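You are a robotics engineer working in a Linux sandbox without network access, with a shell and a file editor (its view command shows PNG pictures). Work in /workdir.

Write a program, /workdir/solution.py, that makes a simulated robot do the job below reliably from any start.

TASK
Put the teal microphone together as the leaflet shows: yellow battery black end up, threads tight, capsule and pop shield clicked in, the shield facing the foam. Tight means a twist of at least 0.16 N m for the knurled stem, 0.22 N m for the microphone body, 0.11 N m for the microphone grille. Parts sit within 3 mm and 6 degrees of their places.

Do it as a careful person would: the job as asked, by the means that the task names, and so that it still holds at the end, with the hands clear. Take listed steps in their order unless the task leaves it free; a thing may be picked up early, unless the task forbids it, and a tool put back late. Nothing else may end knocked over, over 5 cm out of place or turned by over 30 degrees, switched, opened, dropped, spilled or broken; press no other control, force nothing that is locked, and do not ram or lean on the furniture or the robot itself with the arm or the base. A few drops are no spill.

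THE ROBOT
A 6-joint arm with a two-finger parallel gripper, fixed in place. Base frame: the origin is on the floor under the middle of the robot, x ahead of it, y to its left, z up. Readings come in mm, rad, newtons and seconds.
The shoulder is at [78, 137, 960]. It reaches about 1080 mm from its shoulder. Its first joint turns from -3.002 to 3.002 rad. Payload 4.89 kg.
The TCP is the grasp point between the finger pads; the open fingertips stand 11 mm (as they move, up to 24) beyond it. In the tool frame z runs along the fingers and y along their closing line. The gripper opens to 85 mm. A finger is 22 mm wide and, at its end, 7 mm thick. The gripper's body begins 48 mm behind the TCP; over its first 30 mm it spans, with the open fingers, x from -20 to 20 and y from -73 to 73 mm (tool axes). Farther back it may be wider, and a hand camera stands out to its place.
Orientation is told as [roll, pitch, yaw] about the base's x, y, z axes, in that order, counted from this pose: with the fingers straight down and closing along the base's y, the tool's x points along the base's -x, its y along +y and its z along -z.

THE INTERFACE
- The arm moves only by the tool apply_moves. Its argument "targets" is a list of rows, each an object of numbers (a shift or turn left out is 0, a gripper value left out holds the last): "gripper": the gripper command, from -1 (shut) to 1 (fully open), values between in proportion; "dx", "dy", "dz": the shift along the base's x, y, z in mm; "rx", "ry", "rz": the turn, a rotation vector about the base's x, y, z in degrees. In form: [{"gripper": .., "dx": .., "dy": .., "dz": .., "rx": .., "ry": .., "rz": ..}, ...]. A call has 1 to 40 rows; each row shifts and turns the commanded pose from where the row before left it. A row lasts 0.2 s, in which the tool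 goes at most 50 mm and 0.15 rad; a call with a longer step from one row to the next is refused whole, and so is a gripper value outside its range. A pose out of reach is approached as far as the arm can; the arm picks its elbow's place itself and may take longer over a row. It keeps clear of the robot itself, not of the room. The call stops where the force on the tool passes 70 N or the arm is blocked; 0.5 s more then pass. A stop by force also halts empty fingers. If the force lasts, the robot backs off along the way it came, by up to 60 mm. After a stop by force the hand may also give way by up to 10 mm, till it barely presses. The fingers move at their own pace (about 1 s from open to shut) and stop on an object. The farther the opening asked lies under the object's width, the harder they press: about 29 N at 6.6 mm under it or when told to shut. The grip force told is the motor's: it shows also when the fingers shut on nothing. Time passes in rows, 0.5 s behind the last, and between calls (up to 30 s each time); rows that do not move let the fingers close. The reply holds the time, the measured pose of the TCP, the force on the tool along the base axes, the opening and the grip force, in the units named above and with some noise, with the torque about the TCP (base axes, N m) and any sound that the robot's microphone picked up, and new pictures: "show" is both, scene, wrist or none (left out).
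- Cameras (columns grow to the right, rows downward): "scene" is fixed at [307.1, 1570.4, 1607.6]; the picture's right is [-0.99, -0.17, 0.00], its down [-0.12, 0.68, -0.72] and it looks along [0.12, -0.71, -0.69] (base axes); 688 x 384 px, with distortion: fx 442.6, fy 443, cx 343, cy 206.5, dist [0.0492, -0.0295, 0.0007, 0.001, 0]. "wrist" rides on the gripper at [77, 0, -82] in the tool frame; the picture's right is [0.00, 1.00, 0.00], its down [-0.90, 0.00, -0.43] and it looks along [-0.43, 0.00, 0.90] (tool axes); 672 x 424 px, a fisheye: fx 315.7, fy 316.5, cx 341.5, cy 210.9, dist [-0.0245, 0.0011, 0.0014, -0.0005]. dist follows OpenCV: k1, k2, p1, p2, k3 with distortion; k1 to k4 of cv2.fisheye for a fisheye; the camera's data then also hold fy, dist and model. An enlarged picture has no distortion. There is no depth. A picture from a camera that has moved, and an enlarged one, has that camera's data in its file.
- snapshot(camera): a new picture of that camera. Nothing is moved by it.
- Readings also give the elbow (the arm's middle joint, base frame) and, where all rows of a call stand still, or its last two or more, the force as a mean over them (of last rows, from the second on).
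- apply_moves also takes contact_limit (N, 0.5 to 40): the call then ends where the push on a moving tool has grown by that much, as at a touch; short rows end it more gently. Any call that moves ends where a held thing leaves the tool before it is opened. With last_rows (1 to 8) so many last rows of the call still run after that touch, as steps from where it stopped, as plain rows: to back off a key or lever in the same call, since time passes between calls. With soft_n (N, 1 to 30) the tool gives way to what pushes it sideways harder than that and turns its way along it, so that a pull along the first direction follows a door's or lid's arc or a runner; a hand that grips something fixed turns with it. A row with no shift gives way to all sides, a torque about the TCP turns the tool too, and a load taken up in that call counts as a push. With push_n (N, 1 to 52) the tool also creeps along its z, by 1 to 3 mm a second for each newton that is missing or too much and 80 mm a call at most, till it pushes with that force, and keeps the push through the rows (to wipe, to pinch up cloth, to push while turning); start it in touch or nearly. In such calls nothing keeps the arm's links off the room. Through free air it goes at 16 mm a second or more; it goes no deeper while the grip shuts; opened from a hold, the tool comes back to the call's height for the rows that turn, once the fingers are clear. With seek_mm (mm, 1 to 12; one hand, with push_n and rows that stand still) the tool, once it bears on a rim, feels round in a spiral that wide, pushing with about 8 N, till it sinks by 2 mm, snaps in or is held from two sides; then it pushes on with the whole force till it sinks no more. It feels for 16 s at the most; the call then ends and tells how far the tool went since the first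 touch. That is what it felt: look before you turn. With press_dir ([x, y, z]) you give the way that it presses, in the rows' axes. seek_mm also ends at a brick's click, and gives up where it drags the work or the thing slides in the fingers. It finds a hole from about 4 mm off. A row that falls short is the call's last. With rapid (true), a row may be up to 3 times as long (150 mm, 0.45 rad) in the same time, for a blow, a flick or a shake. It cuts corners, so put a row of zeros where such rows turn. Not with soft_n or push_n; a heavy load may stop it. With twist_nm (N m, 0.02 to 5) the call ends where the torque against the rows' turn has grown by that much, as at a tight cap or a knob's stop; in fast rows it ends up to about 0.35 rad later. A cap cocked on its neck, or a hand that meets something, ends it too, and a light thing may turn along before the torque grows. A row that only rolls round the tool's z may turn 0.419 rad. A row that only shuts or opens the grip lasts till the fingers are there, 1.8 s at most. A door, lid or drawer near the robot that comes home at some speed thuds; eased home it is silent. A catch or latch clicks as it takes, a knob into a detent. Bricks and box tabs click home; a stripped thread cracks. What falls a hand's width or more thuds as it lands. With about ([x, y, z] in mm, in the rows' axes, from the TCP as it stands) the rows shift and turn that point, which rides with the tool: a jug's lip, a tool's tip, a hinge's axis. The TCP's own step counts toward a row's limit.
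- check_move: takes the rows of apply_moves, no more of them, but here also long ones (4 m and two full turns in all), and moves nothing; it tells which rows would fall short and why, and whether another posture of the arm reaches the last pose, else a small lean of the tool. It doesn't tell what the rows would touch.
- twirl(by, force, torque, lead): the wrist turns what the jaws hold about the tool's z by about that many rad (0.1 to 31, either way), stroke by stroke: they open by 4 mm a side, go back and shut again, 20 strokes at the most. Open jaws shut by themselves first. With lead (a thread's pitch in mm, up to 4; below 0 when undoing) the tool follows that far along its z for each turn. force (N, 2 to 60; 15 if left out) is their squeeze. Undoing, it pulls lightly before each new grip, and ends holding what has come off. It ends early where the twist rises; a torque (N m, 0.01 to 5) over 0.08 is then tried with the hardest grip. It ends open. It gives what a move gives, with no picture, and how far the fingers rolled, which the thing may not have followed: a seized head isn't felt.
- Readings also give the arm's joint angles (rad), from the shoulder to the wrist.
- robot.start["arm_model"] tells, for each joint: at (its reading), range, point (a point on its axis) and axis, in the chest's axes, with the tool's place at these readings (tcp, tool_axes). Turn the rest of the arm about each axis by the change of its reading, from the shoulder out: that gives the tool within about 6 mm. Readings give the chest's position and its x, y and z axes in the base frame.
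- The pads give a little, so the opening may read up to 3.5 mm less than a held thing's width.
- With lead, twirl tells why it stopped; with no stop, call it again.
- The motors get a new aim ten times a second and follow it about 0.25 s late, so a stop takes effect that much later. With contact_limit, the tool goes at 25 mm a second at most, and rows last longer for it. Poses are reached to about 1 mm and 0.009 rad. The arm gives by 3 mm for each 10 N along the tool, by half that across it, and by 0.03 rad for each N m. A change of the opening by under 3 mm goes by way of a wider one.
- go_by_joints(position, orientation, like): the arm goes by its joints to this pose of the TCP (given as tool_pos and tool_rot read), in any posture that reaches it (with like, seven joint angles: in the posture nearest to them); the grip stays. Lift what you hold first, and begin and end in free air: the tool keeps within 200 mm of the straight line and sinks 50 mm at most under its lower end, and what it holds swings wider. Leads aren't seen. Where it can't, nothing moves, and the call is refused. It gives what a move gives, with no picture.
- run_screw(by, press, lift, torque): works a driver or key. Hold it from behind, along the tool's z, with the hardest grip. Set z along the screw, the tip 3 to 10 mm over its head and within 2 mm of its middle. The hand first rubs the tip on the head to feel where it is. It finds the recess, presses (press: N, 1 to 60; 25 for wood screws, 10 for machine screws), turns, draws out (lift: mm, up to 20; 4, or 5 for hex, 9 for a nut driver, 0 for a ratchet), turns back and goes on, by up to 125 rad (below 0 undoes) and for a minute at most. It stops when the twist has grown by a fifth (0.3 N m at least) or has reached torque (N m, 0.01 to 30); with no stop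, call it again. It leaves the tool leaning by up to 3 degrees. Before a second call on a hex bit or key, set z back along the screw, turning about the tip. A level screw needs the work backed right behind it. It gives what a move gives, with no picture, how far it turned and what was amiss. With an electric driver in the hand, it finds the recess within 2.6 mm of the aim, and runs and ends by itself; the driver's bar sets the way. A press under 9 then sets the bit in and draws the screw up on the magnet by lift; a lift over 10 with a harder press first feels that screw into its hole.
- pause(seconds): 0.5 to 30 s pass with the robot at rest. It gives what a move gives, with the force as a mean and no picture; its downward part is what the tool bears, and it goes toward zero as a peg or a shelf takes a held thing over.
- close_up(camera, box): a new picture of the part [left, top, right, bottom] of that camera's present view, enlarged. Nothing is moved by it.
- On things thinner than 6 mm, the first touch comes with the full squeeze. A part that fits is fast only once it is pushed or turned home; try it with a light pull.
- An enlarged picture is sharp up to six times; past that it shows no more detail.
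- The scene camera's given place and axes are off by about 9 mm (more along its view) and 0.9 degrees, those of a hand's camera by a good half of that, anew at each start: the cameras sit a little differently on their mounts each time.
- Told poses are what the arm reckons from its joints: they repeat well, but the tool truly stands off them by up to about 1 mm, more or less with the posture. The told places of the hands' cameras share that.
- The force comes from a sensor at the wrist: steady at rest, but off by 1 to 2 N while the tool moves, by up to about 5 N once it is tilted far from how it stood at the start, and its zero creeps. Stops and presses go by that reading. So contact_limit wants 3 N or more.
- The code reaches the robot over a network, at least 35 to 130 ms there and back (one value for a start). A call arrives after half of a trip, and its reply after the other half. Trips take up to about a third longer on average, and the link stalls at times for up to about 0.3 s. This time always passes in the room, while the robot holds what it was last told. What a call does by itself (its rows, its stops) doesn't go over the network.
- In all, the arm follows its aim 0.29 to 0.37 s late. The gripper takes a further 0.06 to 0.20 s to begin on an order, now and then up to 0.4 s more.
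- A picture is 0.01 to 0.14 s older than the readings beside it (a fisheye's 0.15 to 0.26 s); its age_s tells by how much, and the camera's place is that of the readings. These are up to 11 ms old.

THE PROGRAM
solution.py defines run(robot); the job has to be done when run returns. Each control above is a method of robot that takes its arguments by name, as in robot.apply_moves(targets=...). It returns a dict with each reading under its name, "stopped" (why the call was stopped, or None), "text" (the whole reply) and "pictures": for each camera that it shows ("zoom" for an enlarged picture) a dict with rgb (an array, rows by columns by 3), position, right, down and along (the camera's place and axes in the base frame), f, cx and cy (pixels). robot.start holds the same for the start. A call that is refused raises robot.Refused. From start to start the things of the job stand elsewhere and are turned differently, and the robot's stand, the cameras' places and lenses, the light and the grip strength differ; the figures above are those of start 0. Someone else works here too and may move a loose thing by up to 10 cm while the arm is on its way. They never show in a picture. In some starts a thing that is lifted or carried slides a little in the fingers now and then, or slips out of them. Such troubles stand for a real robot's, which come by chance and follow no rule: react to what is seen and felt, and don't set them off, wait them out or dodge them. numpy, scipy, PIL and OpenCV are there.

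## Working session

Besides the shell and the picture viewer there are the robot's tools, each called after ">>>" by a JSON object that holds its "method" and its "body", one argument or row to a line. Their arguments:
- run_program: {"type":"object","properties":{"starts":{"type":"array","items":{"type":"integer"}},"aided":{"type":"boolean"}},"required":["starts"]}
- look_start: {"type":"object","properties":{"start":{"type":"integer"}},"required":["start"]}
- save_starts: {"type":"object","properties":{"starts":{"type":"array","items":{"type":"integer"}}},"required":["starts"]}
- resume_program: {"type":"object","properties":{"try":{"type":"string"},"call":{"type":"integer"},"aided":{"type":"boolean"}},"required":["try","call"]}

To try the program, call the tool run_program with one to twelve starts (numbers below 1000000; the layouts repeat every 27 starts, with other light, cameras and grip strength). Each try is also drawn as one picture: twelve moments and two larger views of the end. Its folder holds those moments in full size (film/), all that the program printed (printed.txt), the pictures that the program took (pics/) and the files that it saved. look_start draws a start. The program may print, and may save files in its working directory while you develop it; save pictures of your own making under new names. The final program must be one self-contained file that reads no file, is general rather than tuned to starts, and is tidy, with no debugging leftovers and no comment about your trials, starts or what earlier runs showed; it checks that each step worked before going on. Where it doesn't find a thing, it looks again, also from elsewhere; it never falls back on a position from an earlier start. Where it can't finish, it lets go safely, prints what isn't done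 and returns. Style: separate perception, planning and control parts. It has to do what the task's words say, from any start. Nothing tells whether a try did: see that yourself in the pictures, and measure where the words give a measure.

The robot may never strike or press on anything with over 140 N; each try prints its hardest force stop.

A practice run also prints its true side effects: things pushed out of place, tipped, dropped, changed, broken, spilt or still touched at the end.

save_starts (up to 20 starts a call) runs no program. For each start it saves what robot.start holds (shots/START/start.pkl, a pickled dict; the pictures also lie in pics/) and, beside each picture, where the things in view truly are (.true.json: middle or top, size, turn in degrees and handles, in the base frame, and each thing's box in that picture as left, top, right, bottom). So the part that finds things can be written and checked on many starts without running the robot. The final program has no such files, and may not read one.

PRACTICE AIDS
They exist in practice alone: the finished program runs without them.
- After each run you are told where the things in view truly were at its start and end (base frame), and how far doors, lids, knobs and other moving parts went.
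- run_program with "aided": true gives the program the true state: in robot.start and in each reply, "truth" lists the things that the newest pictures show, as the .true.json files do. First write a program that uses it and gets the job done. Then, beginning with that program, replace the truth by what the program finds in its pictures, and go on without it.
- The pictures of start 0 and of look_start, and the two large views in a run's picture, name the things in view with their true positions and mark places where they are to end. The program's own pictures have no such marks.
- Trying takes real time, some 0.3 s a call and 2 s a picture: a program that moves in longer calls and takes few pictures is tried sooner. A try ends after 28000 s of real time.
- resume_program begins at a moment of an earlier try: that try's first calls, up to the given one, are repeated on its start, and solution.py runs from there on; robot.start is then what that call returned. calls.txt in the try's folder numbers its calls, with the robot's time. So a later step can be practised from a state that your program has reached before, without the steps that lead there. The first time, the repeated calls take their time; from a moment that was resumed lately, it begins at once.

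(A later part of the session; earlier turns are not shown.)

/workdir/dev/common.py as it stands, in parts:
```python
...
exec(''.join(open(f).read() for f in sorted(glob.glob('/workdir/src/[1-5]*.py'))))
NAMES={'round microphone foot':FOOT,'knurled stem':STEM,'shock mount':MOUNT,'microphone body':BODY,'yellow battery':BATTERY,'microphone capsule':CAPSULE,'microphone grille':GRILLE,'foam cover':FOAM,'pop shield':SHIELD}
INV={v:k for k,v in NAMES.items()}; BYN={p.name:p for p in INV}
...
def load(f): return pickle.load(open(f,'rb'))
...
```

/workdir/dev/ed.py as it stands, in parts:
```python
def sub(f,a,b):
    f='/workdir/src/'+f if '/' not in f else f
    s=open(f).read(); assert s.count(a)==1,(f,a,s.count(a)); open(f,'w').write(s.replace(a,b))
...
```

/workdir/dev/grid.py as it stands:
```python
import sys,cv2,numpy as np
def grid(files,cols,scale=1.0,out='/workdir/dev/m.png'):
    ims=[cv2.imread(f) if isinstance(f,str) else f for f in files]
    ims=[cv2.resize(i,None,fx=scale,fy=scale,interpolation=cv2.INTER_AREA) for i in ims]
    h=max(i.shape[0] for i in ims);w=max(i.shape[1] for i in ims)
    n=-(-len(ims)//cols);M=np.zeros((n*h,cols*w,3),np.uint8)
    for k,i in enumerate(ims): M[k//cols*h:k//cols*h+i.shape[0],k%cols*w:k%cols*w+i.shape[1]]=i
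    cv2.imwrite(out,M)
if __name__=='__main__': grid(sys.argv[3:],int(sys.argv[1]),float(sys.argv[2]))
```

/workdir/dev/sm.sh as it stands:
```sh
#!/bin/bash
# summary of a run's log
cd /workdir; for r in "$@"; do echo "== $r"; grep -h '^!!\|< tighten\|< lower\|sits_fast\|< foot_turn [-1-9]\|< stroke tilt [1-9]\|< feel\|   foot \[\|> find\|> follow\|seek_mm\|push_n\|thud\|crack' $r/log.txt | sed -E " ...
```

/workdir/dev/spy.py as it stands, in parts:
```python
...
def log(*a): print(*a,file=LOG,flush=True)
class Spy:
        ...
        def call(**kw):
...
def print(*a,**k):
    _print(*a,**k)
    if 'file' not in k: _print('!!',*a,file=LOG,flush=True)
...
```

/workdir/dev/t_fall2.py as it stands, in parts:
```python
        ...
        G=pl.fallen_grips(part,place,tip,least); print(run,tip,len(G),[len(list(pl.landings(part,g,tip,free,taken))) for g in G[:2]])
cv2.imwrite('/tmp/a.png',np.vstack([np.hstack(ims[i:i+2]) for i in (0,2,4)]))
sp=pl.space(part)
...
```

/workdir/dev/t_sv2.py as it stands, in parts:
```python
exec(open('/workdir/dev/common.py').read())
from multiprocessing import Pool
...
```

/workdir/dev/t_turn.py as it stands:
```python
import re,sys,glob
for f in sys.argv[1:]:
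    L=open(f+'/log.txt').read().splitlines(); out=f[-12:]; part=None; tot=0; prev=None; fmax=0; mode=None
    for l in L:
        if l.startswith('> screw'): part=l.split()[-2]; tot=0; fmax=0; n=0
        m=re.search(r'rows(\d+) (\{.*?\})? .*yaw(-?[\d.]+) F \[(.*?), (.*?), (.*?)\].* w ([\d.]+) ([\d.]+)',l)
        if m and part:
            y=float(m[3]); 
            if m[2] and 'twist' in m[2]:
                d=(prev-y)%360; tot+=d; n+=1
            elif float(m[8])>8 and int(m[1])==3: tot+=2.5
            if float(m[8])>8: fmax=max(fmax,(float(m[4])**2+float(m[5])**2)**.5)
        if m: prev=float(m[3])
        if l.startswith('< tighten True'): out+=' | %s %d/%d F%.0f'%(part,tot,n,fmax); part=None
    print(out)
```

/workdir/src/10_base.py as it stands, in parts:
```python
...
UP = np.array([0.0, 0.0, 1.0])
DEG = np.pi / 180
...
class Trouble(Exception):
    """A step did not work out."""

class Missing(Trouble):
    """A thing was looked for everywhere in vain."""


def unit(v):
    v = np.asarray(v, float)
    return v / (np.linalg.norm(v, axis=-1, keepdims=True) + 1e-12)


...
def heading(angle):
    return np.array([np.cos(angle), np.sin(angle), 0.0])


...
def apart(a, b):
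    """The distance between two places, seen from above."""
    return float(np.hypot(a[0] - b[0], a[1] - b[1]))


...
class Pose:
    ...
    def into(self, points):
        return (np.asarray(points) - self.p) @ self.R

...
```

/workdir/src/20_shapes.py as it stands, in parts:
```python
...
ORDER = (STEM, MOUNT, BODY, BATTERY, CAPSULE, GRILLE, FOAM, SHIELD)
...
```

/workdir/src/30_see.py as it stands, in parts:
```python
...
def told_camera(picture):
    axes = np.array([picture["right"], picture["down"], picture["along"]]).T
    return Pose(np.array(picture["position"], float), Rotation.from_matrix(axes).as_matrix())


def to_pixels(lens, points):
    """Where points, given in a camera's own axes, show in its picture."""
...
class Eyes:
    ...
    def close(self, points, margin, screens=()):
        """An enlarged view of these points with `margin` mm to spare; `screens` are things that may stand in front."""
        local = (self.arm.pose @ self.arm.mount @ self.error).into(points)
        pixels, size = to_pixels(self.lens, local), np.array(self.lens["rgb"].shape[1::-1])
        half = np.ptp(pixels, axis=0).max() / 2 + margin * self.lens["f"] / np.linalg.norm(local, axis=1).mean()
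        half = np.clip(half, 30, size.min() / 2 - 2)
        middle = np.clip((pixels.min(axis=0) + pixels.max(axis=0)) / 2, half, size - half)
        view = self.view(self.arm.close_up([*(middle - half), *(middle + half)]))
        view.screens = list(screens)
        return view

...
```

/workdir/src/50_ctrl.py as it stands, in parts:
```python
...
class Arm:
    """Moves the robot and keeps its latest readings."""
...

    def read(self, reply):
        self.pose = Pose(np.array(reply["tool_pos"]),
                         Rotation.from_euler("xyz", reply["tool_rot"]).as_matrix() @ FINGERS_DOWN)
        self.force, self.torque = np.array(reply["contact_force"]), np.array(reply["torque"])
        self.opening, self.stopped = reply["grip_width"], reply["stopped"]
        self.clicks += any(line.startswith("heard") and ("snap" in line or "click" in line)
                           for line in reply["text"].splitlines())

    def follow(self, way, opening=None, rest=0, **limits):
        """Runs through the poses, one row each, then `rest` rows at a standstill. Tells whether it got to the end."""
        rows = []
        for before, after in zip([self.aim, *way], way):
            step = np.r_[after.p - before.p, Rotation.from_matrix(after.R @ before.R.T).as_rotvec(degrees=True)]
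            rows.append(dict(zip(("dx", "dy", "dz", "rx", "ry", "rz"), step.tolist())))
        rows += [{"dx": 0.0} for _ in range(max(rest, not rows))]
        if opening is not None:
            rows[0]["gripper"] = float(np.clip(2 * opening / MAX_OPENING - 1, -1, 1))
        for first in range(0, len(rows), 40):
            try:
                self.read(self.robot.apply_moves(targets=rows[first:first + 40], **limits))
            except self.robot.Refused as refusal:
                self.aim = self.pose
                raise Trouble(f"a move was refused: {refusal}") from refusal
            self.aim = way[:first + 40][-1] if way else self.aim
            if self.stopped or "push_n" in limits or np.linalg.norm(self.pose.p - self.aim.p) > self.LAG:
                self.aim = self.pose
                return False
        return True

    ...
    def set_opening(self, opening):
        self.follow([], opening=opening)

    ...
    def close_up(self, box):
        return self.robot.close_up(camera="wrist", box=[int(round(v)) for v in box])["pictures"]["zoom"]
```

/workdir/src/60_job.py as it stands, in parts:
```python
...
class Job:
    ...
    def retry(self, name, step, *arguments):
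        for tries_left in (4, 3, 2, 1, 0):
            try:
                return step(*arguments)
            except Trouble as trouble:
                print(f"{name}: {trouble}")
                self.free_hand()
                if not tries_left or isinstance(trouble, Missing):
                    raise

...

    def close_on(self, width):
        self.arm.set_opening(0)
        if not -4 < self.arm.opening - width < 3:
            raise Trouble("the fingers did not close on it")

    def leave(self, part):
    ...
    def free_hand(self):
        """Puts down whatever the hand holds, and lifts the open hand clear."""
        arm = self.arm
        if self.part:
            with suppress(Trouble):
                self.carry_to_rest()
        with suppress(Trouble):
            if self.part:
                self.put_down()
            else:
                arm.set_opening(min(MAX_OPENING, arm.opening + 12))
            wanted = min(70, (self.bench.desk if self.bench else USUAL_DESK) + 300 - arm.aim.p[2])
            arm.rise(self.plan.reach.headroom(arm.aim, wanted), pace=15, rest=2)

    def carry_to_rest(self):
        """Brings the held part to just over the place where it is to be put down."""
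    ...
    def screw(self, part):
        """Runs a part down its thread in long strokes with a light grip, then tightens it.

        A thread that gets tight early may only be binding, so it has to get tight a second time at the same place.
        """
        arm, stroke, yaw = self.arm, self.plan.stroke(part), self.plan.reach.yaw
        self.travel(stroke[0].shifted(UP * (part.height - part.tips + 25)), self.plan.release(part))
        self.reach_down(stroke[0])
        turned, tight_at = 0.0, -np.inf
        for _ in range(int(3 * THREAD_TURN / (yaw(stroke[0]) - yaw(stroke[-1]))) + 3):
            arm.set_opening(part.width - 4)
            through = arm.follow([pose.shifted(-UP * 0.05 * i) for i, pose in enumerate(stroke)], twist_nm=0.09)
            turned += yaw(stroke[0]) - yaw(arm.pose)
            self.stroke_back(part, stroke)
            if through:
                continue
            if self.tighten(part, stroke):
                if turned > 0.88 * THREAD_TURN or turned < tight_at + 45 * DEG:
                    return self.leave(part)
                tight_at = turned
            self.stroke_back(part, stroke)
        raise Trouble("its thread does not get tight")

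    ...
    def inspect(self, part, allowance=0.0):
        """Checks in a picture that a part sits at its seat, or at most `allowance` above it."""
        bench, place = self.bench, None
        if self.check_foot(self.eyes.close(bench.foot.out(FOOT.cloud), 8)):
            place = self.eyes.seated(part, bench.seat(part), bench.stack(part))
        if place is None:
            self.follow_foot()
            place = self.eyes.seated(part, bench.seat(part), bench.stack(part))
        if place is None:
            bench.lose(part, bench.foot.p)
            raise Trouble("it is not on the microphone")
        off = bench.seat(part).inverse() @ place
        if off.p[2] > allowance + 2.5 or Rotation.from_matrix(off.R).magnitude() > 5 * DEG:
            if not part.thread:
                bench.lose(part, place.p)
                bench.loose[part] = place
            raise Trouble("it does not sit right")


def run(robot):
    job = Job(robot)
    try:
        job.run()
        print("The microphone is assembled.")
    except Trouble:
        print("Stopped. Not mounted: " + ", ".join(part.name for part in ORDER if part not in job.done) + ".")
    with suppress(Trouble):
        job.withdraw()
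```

```bash
cd /workdir; python3 dev/t_turn.py runs/018_*; dev/sm.sh runs/018_* | sed -E 's/stopped in row 3[^;]*;[^;]*;/;/g; s/feel_height[^;]*;[^;]*;//' | cut -c1-600; grep -h "< seated" runs/018_*/log.txt | sed -E 's/ cpu.*//; s/array//g; s/[(),]//g; s/ +/ /g; s/< seated //; s/\[0\. 0\. 0\.\]//' | awk '{printf "%s;", $0} NR%11==0 {print ""}'
```

```text
/018_start11 | stem 1032/8 F7 | body 1063/11 F3 | grille 1028/9 F4
/018_start33 | stem 1035/4 F3 | body 1055/4 F3 | grille 1037/4 F1
/018_start34 | stem 1028/4 F1 | body 1073/4 F3 | grille 1044/4 F1
/018_start38 | stem 1030/8 F5 | body 1064/11 F4 | grille 1046/9 F4
/018_start39 | stem 1037/4 F4 | body 1068/4 F3 | grille 1033/4 F4
/018_start40 | stem 1044/4 F3 | body 1097/4 F2 | grille 1052/4 F4
/018_start65 | stem 1046/8 F4 | body 1131/12 F2 | grille 1039/9 F7
== runs/018_start11
L24.2;stroke tilt 12 yaw 132..-12;tighten T 18 19 21 26;L60.2;L67.9;stroke tilt 12 yaw 108..12;tighten T 15 23 29 28 29 28 37;L118.1;L139.1;L142.7;stroke tilt 24 yaw 124..-4;tighten T 18;L141.1;L20.1;!! The microphone is assembled.;!! clock 765 calls 356;
== runs/018_start33
L24.0;tighten T 11 12 15 19 19 26;L60.3;L68.4;tighten T 24 26 23 25 33 37;L117.3;L138.9;L142.5;tighten T 12 17 16 19;L141.1;L19.9;!! The microphone is assembled.;!! clock 662 calls 305;
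== runs/018_start34
L24.7;tighten T 22 21 27;L60.3;L68.5;tighten T 21 21 26 25 25 28 22 18 15 7 5 22 38;L117.3;L139.0;L142.8;tighten T 8 14 16 17 18;L141.6;L20.6;!! The microphone is assembled.;!! clock 660 calls 310;
== runs/018_start38
L24.6;stroke tilt 12 yaw 132..-12;tighten T 21 26;L60.1;L68.5;stroke tilt 12 yaw 108..12;tighten T 8 10 16 20 24 28 30 28 29 36;L118.5;L139.0;L141.9;stroke tilt 24 yaw 124..-4;tighten T 21;L141.2;L20.5;!! The microphone is assembled.;!! clock 747 calls 357;
== runs/018_start39
L24.4;tighten T 8 12 15 17 20 21 26;> find shock mount #106;L59.9;L68.9;tighten T 8 14 20 22 24 26 27 29 30 36;L117.3;L139.2;L141.9;tighten T 16 17 18;L142.0;L20.3;!! The microphone is assembled.;!! clock 776 calls 332;
== runs/018_start40
L24.3;tighten T 18 16 24 21 24 28;L60.1;L68.9;tighten T 12 22 20 24 28 25 29 36;L118.0;L138.8;L142.3;tighten T 11 11 14 13 16 15 21;L141.9;{push_n: 8 seek_mm: 4} ;L21.2;!! The microphone is assembled.;!! clock 681 calls 312;
== runs/018_start65
L24.4;stroke tilt 12 yaw 132..-12;tighten T 15 15 19 23 23 28;L60.0;L68.4;stroke tilt 12 yaw 108..12;tighten T 11 14 17 26 27 25 32 41;L117.0;L139.4;L142.2;stroke tilt 24 yaw 124..-4;tighten T 11 12 14 18;L142.2;L20.6;!! The microphone is assembled.;!! clock 730 calls 366;
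[ 0. -0. 4.2] ;[-0.1 -0. -0.1] ;[-0. 0.5 0.1] ;[-0.2 0.1 4.1] ;[-0.2 -0. -0.5] ;[-0.3 0.2 -0.6] ;[-0.3 0.1 -0. ] ;[-0.2 0.1 3.3] ;[-0.2 -0.1 0.4] ;[-0.1 0. -0.6] ;[0.1 0.1 0.3] [ 0.1 -0. 0.3];
[-0. -0.1 4.4] ;[0. 0. 0.3] ;[-0.4 0. -0.2] ;[ 0. -0. 4.3] ;[0. 0.1 0.1] ;[-0.1 0. 0.9] ;[-0.1 0.1 0.4] ;[ 0. -0. 3.9] ;[-0. 0. 1.2] ;[-0.2 0. -0.8] ;[0.2 0.1 0.3] [ 0.2 0.2 -0.4];
[-0. 0.1 4.3] ;[ 0. -0.1 0.3] ;[-0.2 0.1 0.2] ;[-0.1 0.2 4.2] ;[-0.1 -0.2 -0.1] ;[ 0.1 -0.1 0.5] ;[-0.3 0.3 0.1] ;[-0.1 0.3 4.1] ;[-0.1 -0.3 1.8] ;[ 0.3 -0.1 0.2] ;[0.1 0.1 0.9] [ 0.3 0.2 -0.6];
[-0. 0. 4.3] ;[0. 0. 0.4] ;[ 0.2 -0. 0.1] ;[-0. 0.1 4.4] ;[0. 0. 0.2] ;[-0. -0. 0.7] ;[0.1 0. 0.1] ;[-0. 0.2 3.9] ;[0.1 0.1 0.6] ;[-0. -0. -0.] ;[-0. -0.1 0.8] [0.2 0.3 0.2];
[0.1 0.1 4.3] ;[-0. -0.1 -0.3] ;[0.4 0.2 0.4] ;[-0.1 0.2 4.2] ;[ 0.2 -0.2 -0.2] ;[-0.1 -0. -0.7] ;[-0.1 0.1 0.2] ;[-0. 0.2 4.2] ;[ 0.1 -0.1 1.2] ;[ 0.5 -0.2 0.2] ;[-0. -0. 1.] [ 0.3 -0.1 -0.3];
[0. 0. 4.3] ;[ 0. -0.1 0.2] ;[0.4 0.4 0.4] ;[ 0. -0. 4.5] ;[-0. 0. 0.3] ;[ 0. -0.1 -0.4] ;[-0.1 0.1 0.2] ;[0. 0. 4.2] ;[-0.1 0. 1.5] ;[0.2 0.1 0.6] ;[ 0.1 -0.1 0.6] [ 0.3 -0.2 0.2];
[ 0. -0.1 4.3] ;[-0. -0. 0.4] ;[-0.3 -0.2 -0.1] ;[ 0. -0. 4.3] ;[-0. -0.1 -0.1] ;[-0.1 0.1 0.7] ;[-0. 0. 0.] ;[0. 0. 3.7] ;[-0.1 -0. 0.4] ;[0.1 0.1 0.7] ;[-0. -0.1 0.9] [ 0.3 0.2 -0.2];
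```

View /workdir/runs/018_start39/film.png

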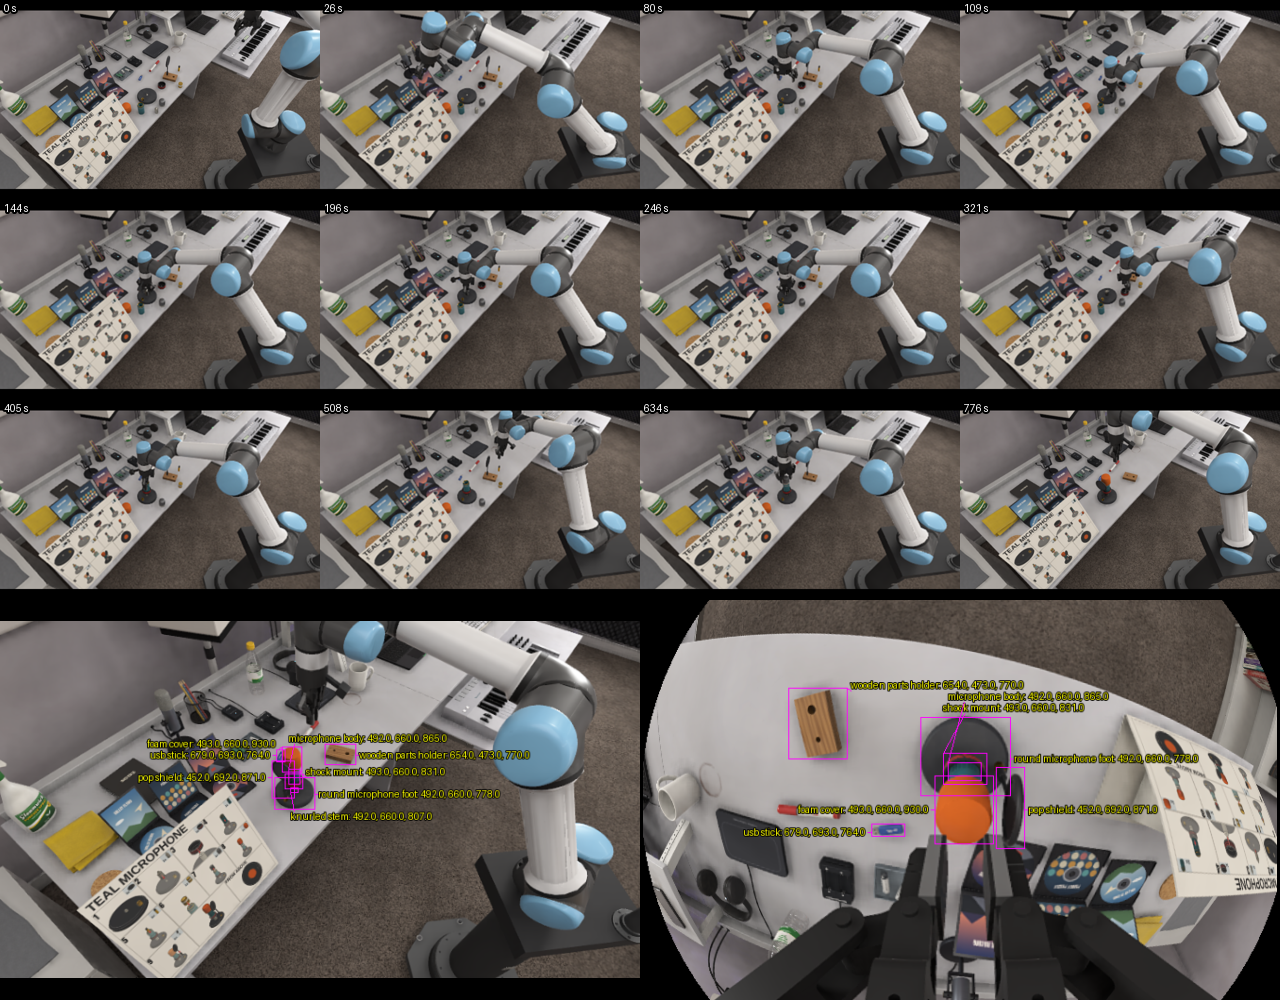

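```bash
cd /workdir && cat > /tmp/s.py <<'E'
exec(open('/workdir/dev/common.py').read())
ims=[]
for f in sorted(glob.glob('/workdir/runs/01[56]_start[0356]*/p*.pkl')):
    d=load(f)
    if d['tag']!='close_up' or 'pop shield' not in d['truth']: continue
    t=d['truth']['pop shield']; v=told_camera(d['pic']); c=np.array(t['centre'])
    if t['tilt']>6: continue
    disc=c+UP*50; loc=v.into(disc); n=heading(t['yaw']*DEG); face=unit(v.p-disc)@n
    u=to_pixels(d['pic'],loc); H,W=d['pic']['rgb'].shape[:2]; r=d['pic']['f']*50/np.linalg.norm(loc)
    if loc[2]>0 and r<u[0]<W-r and r<u[1]<H-r and abs(face)>0.3:
        im=d['pic']['rgb'][int(u[1]-r):int(u[1]+r),int(u[0]-r):int(u[0]+r)]
        ims.append((face,r,cv2.putText(cv2.resize(np.uint8(255*(im/255)**.55)[:,:,::-1],(300,300)),'%.2f'%face,(5,25),0,.8,(0,0,255),2)))
ims.sort(key=lambda x:x[0]); print(len(ims),[round(i[0],2) for i in ims])
cv2.imwrite('/tmp/a.png',np.vstack([np.hstack([i[2] for i in ims[:4]]),np.hstack([i[2] for i in ims[-4:]])]))
E
OMP_NUM_THREADS=1 python3 /tmp/s.py; grep -h "snap" runs/018_*/log.txt | grep -v snapshot | sed -E 's/.*heard/heard/' | sort | uniq -c; ls *.png dev/*.png 2>/dev/null | head -30
```

```text
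6 [np.float64(-0.5), np.float64(-0.49), np.float64(-0.49), np.float64(-0.49), np.float64(-0.41), np.float64(-0.39)]
     14 heard: snap']
dev/m.png
dev/m2.png
```

View /tmp/a.png

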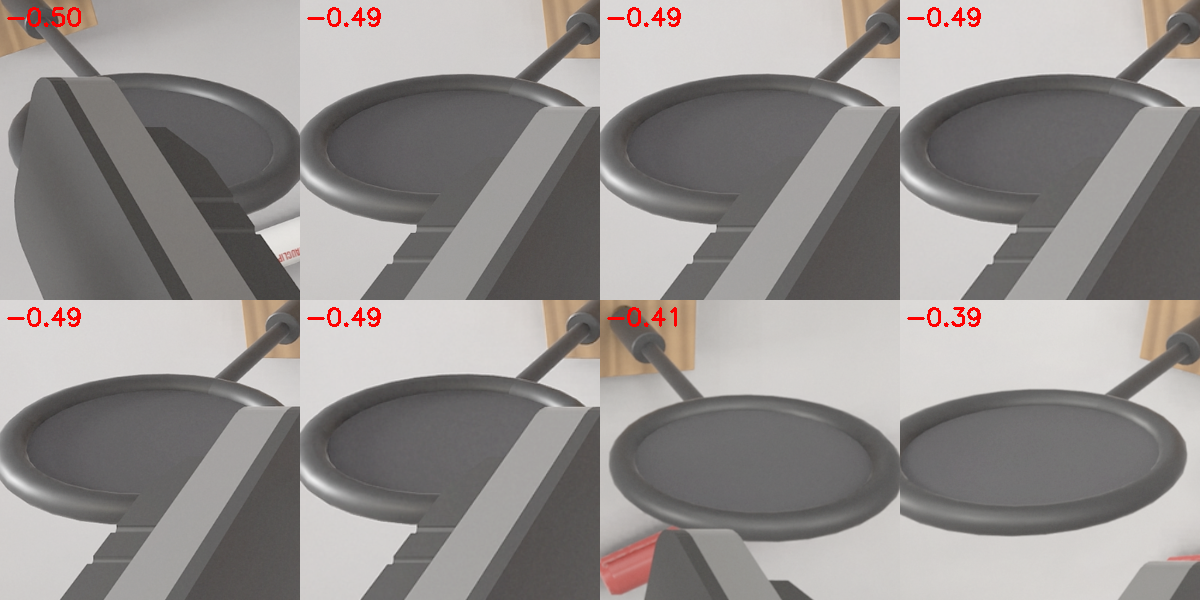

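```bash
cd /workdir && cat > /tmp/s.py <<'E'
exec(open('/workdir/dev/common.py').read())
ims=[]
for run in sorted(glob.glob('/workdir/runs/01[678]_start*')):
  for f in sorted(glob.glob(run+'/p*.pkl'))[-5:]+sorted(glob.glob(run+'/p*.pkl'))[:14]:
    d=load(f)
    if 'pop shield' not in d['truth']: continue
    t=d['truth']['pop shield']; v=told_camera(d['pic']); c=np.array(t['centre'])
    if t['tilt']>6: continue
    disc=c+UP*50; loc=v.into(disc); n=heading(t['yaw']*DEG); face=unit(v.p-disc)@n
    u=to_pixels(d['pic'],loc); H,W=d['pic']['rgb'].shape[:2]; r=d['pic']['f']*50/np.linalg.norm(loc)
    if loc[2]>0 and r<u[0]<W-r and r<u[1]<H-r and face>0.1:
        im=d['pic']['rgb'][int(u[1]-r):int(u[1]+r),int(u[0]-r):int(u[0]+r)]
        ims.append((face*r**.5,r,cv2.putText(cv2.resize(np.uint8(255*(im/255)**.55)[:,:,::-1],(300,300)),'%.2f'%face,(5,25),0,.8,(0,0,255),2)))
ims.sort(key=lambda x:x[0]); print(len(ims))
cv2.imwrite('/tmp/a.png',np.vstack([np.hstack([i[2] for i in ims[-8:-4]]),np.hstack([i[2] for i in ims[-4:]])]))
E
OMP_NUM_THREADS=1 python3 /tmp/s.py; ls -la runs/002_start1 runs/003_start7 runs/002_start1/pics runs/003_start7/pics | head -60; ls start0 start0/pics
```

```text
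7
runs/002_start1:
total 12
drwxr-xr-x  3 agent agent 4096 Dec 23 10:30 .
drwxr-xr-x 62 agent agent 4096 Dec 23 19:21 ..
drwxr-xr-x  2 agent agent 4096 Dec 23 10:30 pics

runs/002_start1/pics:
total 928
drwxr-xr-x 2 agent agent   4096 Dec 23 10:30 .
drwxr-xr-x 3 agent agent   4096 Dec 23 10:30 ..
-rw-r--r-- 1 agent agent    274 Jan  1  1970 000_scene.json
-rw-r--r-- 1 agent agent 443673 Jan  1  1970 000_scene.png
-rw-r--r-- 1 agent agent    268 Jan  1  1970 000_wrist.json
-rw-r--r-- 1 agent agent 483512 Jan  1  1970 000_wrist.png

runs/003_start7:
total 3364
drwxr-xr-x  4 agent agent    4096 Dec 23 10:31 .
drwxr-xr-x 62 agent agent    4096 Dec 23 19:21 ..
-rw-r--r--  1 agent agent     102 Jan  1  1970 calls.txt
drwxr-xr-x  2 agent agent    4096 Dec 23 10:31 film
-rw-r--r--  1 agent agent 1007464 Jan  1  1970 film.png
-rw-r--r--  1 agent agent  443370 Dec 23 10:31 leaf0_zoom.png
-rw-r--r--  1 agent agent  380880 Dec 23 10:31 leaf1_zoom.png
-rw-r--r--  1 agent agent  392139 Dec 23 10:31 leaf2_zoom.png
-rw-r--r--  1 agent agent  367319 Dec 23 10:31 leaf3_zoom.png
-rw-r--r--  1 agent agent  376945 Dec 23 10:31 leaf4_zoom.png
-rw-r--r--  1 agent agent  435180 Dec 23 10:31 leaf5_zoom.png
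drwxr-xr-x  2 agent agent    4096 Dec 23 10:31 pics
-rw-r--r--  1 agent agent    3079 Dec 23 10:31 printed.txt
-rw-r--r--  1 agent agent     653 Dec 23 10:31 solution.py

runs/003_start7/pics:
total 3036
drwxr-xr-x 2 agent agent   4096 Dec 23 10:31 .
drwxr-xr-x 4 agent agent   4096 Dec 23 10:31 ..
-rw-r--r-- 1 agent agent    269 Jan  1  1970 000_scene.json
-rw-r--r-- 1 agent agent 409497 Jan  1  1970 000_scene.png
-rw-r--r-- 1 agent agent    271 Jan  1  1970 000_wrist.json
-rw-r--r-- 1 agent agent 372771 Jan  1  1970 000_wrist.png
-rw-r--r-- 1 agent agent    192 Jan  1  1970 001_zoom.json
-rw-r--r-- 1 agent agent 410130 Jan  1  1970 001_zoom.png
-rw-r--r-- 1 agent agent    194 Jan  1  1970 002_zoom.json
-rw-r--r-- 1 agent agent 370284 Jan  1  1970 002_zoom.png
-rw-r--r-- 1 agent agent    194 Jan  1  1970 003_zoom.json
-rw-r--r-- 1 agent agent 373889 Jan  1  1970 003_zoom.png
-rw-r--r-- 1 agent agent    196 Jan  1  1970 004_zoom.json
-rw-r--r-- 1 agent agent 355360 Jan  1  1970 004_zoom.png
-rw-r--r-- 1 agent agent    195 Jan  1  1970 005_zoom.json
-rw-r--r-- 1 agent agent 359612 Jan  1  1970 005_zoom.png
-rw-r--r-- 1 agent agent    193 Jan  1  1970 006_zoom.json
-rw-r--r-- 1 agent agent 399738 Jan  1  1970 006_zoom.png
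start0:
pics

start0/pics:
000_scene.json
000_scene.png
000_wrist.json
000_wrist.pngTraceback (most recent call last):
  File "/tmp/s.py", line 15, in <module>
    cv2.imwrite('/tmp/a.png',np.vstack([np.hstack([i[2] for i in ims[-8:-4]]),np.hstack([i[2] for i in ims[-4:]])]))
                             ~~~~~~~~~^^^^^^^^^^^^^^^^^^^^^^^^^^^^^^^^^^^^^^^^^^^^^^^^^^^^^^^^^^^^^^^^^^^^^^^^^^^^^
    return _nx.concatenate(arrs, 0, dtype=dtype, casting=casting)
           ~~~~~~~~~~~~~~~^^^^^^^^^^^^^^^^^^^^^^^^^^^^^^^^^^^^^^^
ValueError: all the input array dimensions except for the concatenation axis must match exactly, but along dimension 1, the array at index 0 has size 900 and the array at index 1 has size 1200
```

View /tmp/a.png

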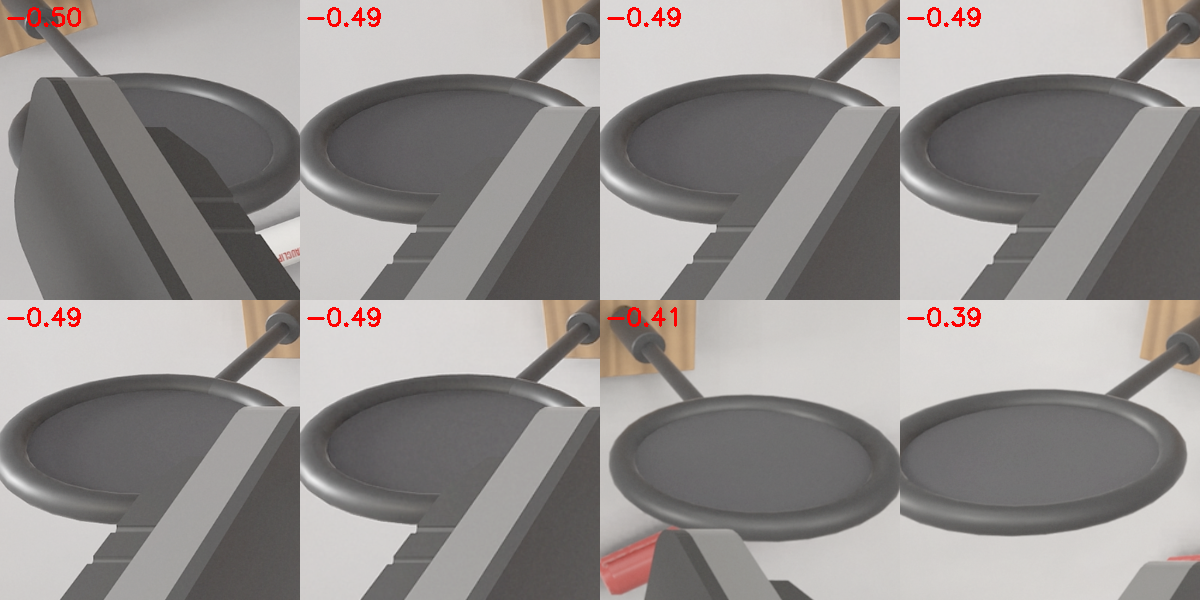

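```bash
cd /workdir && sed -i 's/^cv2.imwrite.*/ims=ims[-6:]; cv2.imwrite("\/tmp\/b.png",np.vstack([np.hstack([i[2] for i in ims[:3]]),np.hstack([i[2] for i in ims[3:]])]))/' /tmp/s.py && OMP_NUM_THREADS=1 python3 /tmp/s.py
```

```text
7
```

View /tmp/b.png

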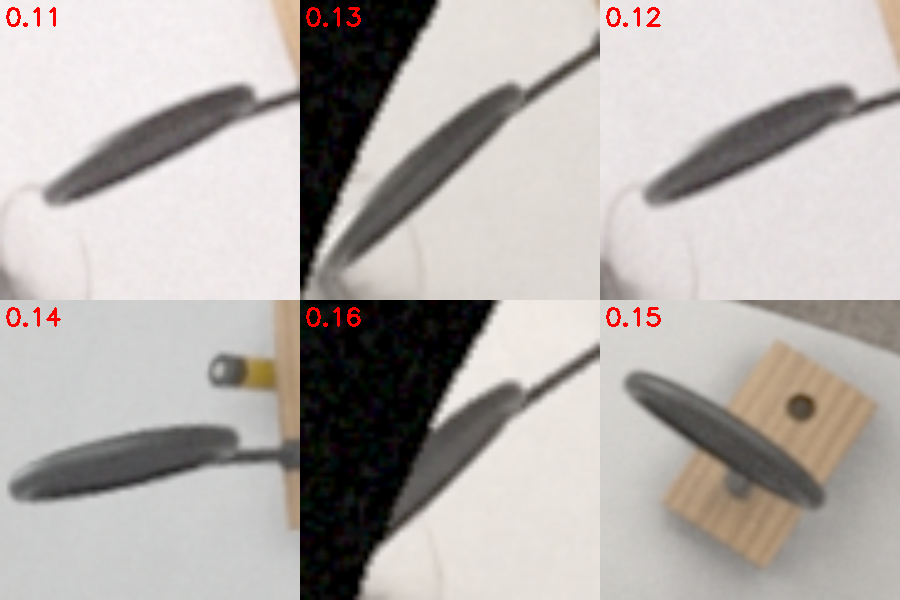

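```bash
cd /workdir && cat > solution.py <<'E'
import numpy as np
from PIL import Image
def run(robot):
    t=[t for t in robot.start['truth'] if t['name']=='pop shield'][0]; p=robot.start['pictures']['scene']
    d=np.array(t['centre'])-p['position']; u=p['f']*np.array([d@p['right'],d@p['down']])/(d@p['along'])+[p['cx'],p['cy']]
    print(t,u)
    r=robot.close_up(camera='scene',box=[int(u[0]-45),int(u[1]-40),int(u[0]+45),int(u[1]+30)])
    Image.fromarray(np.uint8(255*(r['pictures']['zoom']['rgb']/255)**.6)).save('sh.png')
E
```

```text
(no output)
```

>>> {"method": "run_program", "body": {
  "starts": [10],
  "aided": true
}}

```text
start 10: the program ran to its end; ended at 0 s after 1 calls; force stops 0; side effects: none; picture: runs/019_start10/film.png
truly, at the start (base frame, mm): round microphone foot middle [380.0, 616.0, 778.0], turned -121.0 degrees; shock mount middle [499.0, 533.0, 771.0], turned 8.0 degrees; yellow battery middle [510.0, 686.0, 785.0], turned -47.0 degrees; foam cover middle [391.0, 843.0, 789.0], turned 53.0 degrees; knurled stem middle [463.0, 807.0, 787.0], turned -57.0 degrees; microphone body middle [323.0, 752.0, 801.0], turned 151.0 degrees; microphone capsule middle [556.0, 587.0, 777.0], turned -26.0 degrees; microphone grille middle [559.0, 724.0, 785.0], turned 25.0 degrees; pop shield middle [675.0, 560.0, 855.0], turned 79.0 degrees
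truly, at the end (base frame, mm): round microphone foot middle [380.0, 616.0, 778.0], turned -121.0 degrees; shock mount middle [499.0, 533.0, 771.0], turned 8.0 degrees; yellow battery middle [510.0, 686.0, 785.0], turned -47.0 degrees; foam cover middle [391.0, 843.0, 789.0], turned 53.0 degrees; knurled stem middle [463.0, 807.0, 787.0], turned -57.0 degrees; microphone body middle [323.0, 752.0, 801.0], turned 151.0 degrees; microphone capsule middle [556.0, 587.0, 777.0], turned -26.0 degrees; microphone grille middle [559.0, 724.0, 785.0], turned 25.0 degrees; pop shield middle [675.0, 560.0, 855.0], turned 79.0 degrees
{'name': 'pop shield', 'centre': [675.0, 560.0, 855.0], 'size': [13.0, 80.0, 181.0], 'yaw': 79.0, 'tilt': 3, 'foot_top_z': [762.0, 947.0]} [201.66107288 133.66798592]
```

View /workdir/runs/019_start10/sh.png

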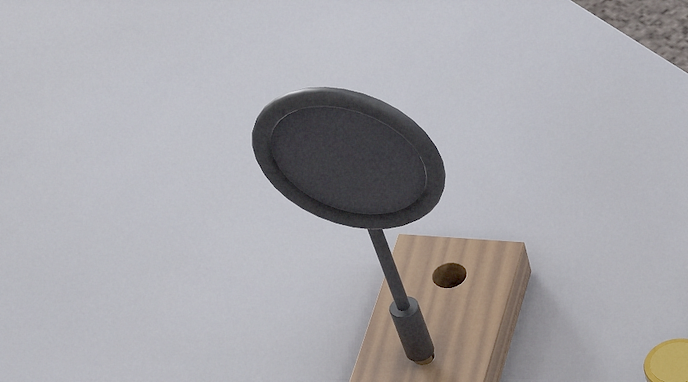

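```bash
cd /workdir && cat > /tmp/e.py <<'E'
exec(open('/workdir/dev/ed.py').read())
sub('60_job.py','''    def close_on(self, width):
        self.arm.set_opening(0)
        if not -4 < self.arm.opening - width < 3:
            raise Trouble("the fingers did not close on it")
''','''    def close_on(self, width, lightly=False):
        self.arm.set_opening(width - 4 if lightly else 0)
        if not (-3 if lightly else -4) < self.arm.opening - width < 3:
            raise Trouble("the fingers did not close on it")
''')
sub('60_job.py','''            arm.set_opening(part.width - 4)
''','''            self.close_on(part.width, lightly=True)
''')
sub('60_job.py','off.p[2] > allowance + 2.5','off.p[2] > allowance + 3')
sub('10_base.py','''class Missing(Trouble):
    """A thing was looked for everywhere in vain."""
''','''class Missing(Trouble):
    """A thing was looked for everywhere in vain."""


SETBACKS = (Trouble, ValueError, cv2.error)     # the last two come from pictures that show too little to work with
''')
sub('60_job.py','''            except Trouble as trouble:
                print''','''            except SETBACKS as trouble:
                print''')
sub('60_job.py','''            with suppress(Trouble):
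                self.carry_to_rest()''','''            with suppress(*SETBACKS):
                self.carry_to_rest()''')
sub('60_job.py','''    except Trouble:
        print("Stopped.''','''    except SETBACKS:
        print("Stopped.''')
sub('50_ctrl.py','''            try:
                self.read(self.robot.apply_moves(targets=rows[first:first + 40], **limits))
            except self.robot.Refused as refusal:
                self.aim = self.pose
                raise Trouble(f"a move was refused: {refusal}") from refusal
''','''            self.read(self.call(self.robot.apply_moves, targets=rows[first:first + 40], **limits))
''')
sub('50_ctrl.py','''    def read(self, reply):''','''    def call(self, control, **arguments):
        try:
            return control(**arguments)
        except self.robot.Refused as refusal:
            raise Trouble(f"the robot refused: {refusal}") from refusal

    def read(self, reply):''')
sub('50_ctrl.py','''self.robot.close_up(camera="wrist", box=[int(round(v)) for v in box])["pictures"]["zoom"]''','''self.call(self.robot.close_up, camera="wrist", box=[int(round(v)) for v in box])["pictures"]["zoom"]''')
E
python3 /tmp/e.py; grep -h "g21 \|g38 " runs/01[678]_*/log.txt | grep -o "g[23][18] .* w [0-9.]* [0-9.]*" | sed -E 's/ \[.* w / /' | awk '$3>3{k=$1; if(!(k in lo)||$2<lo[k])lo[k]=$2; if($2>hi[k])hi[k]=$2; n[k]++} END{for(k in lo)print k,lo[k],hi[k],n[k]}'; grep -h "g21 \|g38 " runs/01[678]_*/log.txt | grep -o "g[23][18] .* w [0-9.]* [0-9.]*" | sed -E 's/ \[.* w / /' | awk '$3<=3' | head
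cat > dev/drop2.py <<'E'

# ---- practice accidents in mid-carry
_follow=Arm.follow; RNG=None; PLAN=None
def follow(self,way,opening=None,rest=0,**limits):
    global RNG,PLAN
    j=JOB
    if j.part and RNG is None:
        RNG=np.random.default_rng(int(abs(j.bench.foot.p[1])*100)+SEED); PLAN=[ORDER[i] for i in RNG.choice(8,COUNT,replace=False)]
    if j.part and j.part in PLAN and not limits and len(way)>5 and rest==2:
        PLAN.remove(j.part); k=min(36,int(RNG.integers(1,len(way)-2))); log('ACCIDENT',j.part.name,'row',k,'of',len(way),'h %.0f'%((way[k]@j.held).p[2]-j.bench.desk),'from foot %.0f'%apart(way[k].p,j.bench.foot.p))
        rows=[]
        for a,b in zip([self.aim,*way],way[:k+3]):
            rows.append(dict(zip(("dx","dy","dz","rx","ry","rz"),np.r_[b.p-a.p,Rotation.from_matrix(b.R@a.R.T).as_rotvec(degrees=True)].tolist())))
        rows[k]['gripper']=float(2*(self.opening+7)/85-1)
        self.read(self.robot.apply_moves(targets=rows)); self.aim=way[:k+3][-1]
        self.set_opening(0); return False
    return _follow(self,way,opening,rest,**limits)
Arm.follow=follow
E
(cat dev/drop2.py; echo "SEED=0; COUNT=2") > /tmp/d.py; dev/build.sh dev /tmp/d.py
```

```text
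g21 24.3 25.0 100
g38 40.5 42.2 222
g38 38.3 0.1
g38 38.3 0.0
g38 38.3 0.1
g38 38.3 0.1
1994 solution.py
```

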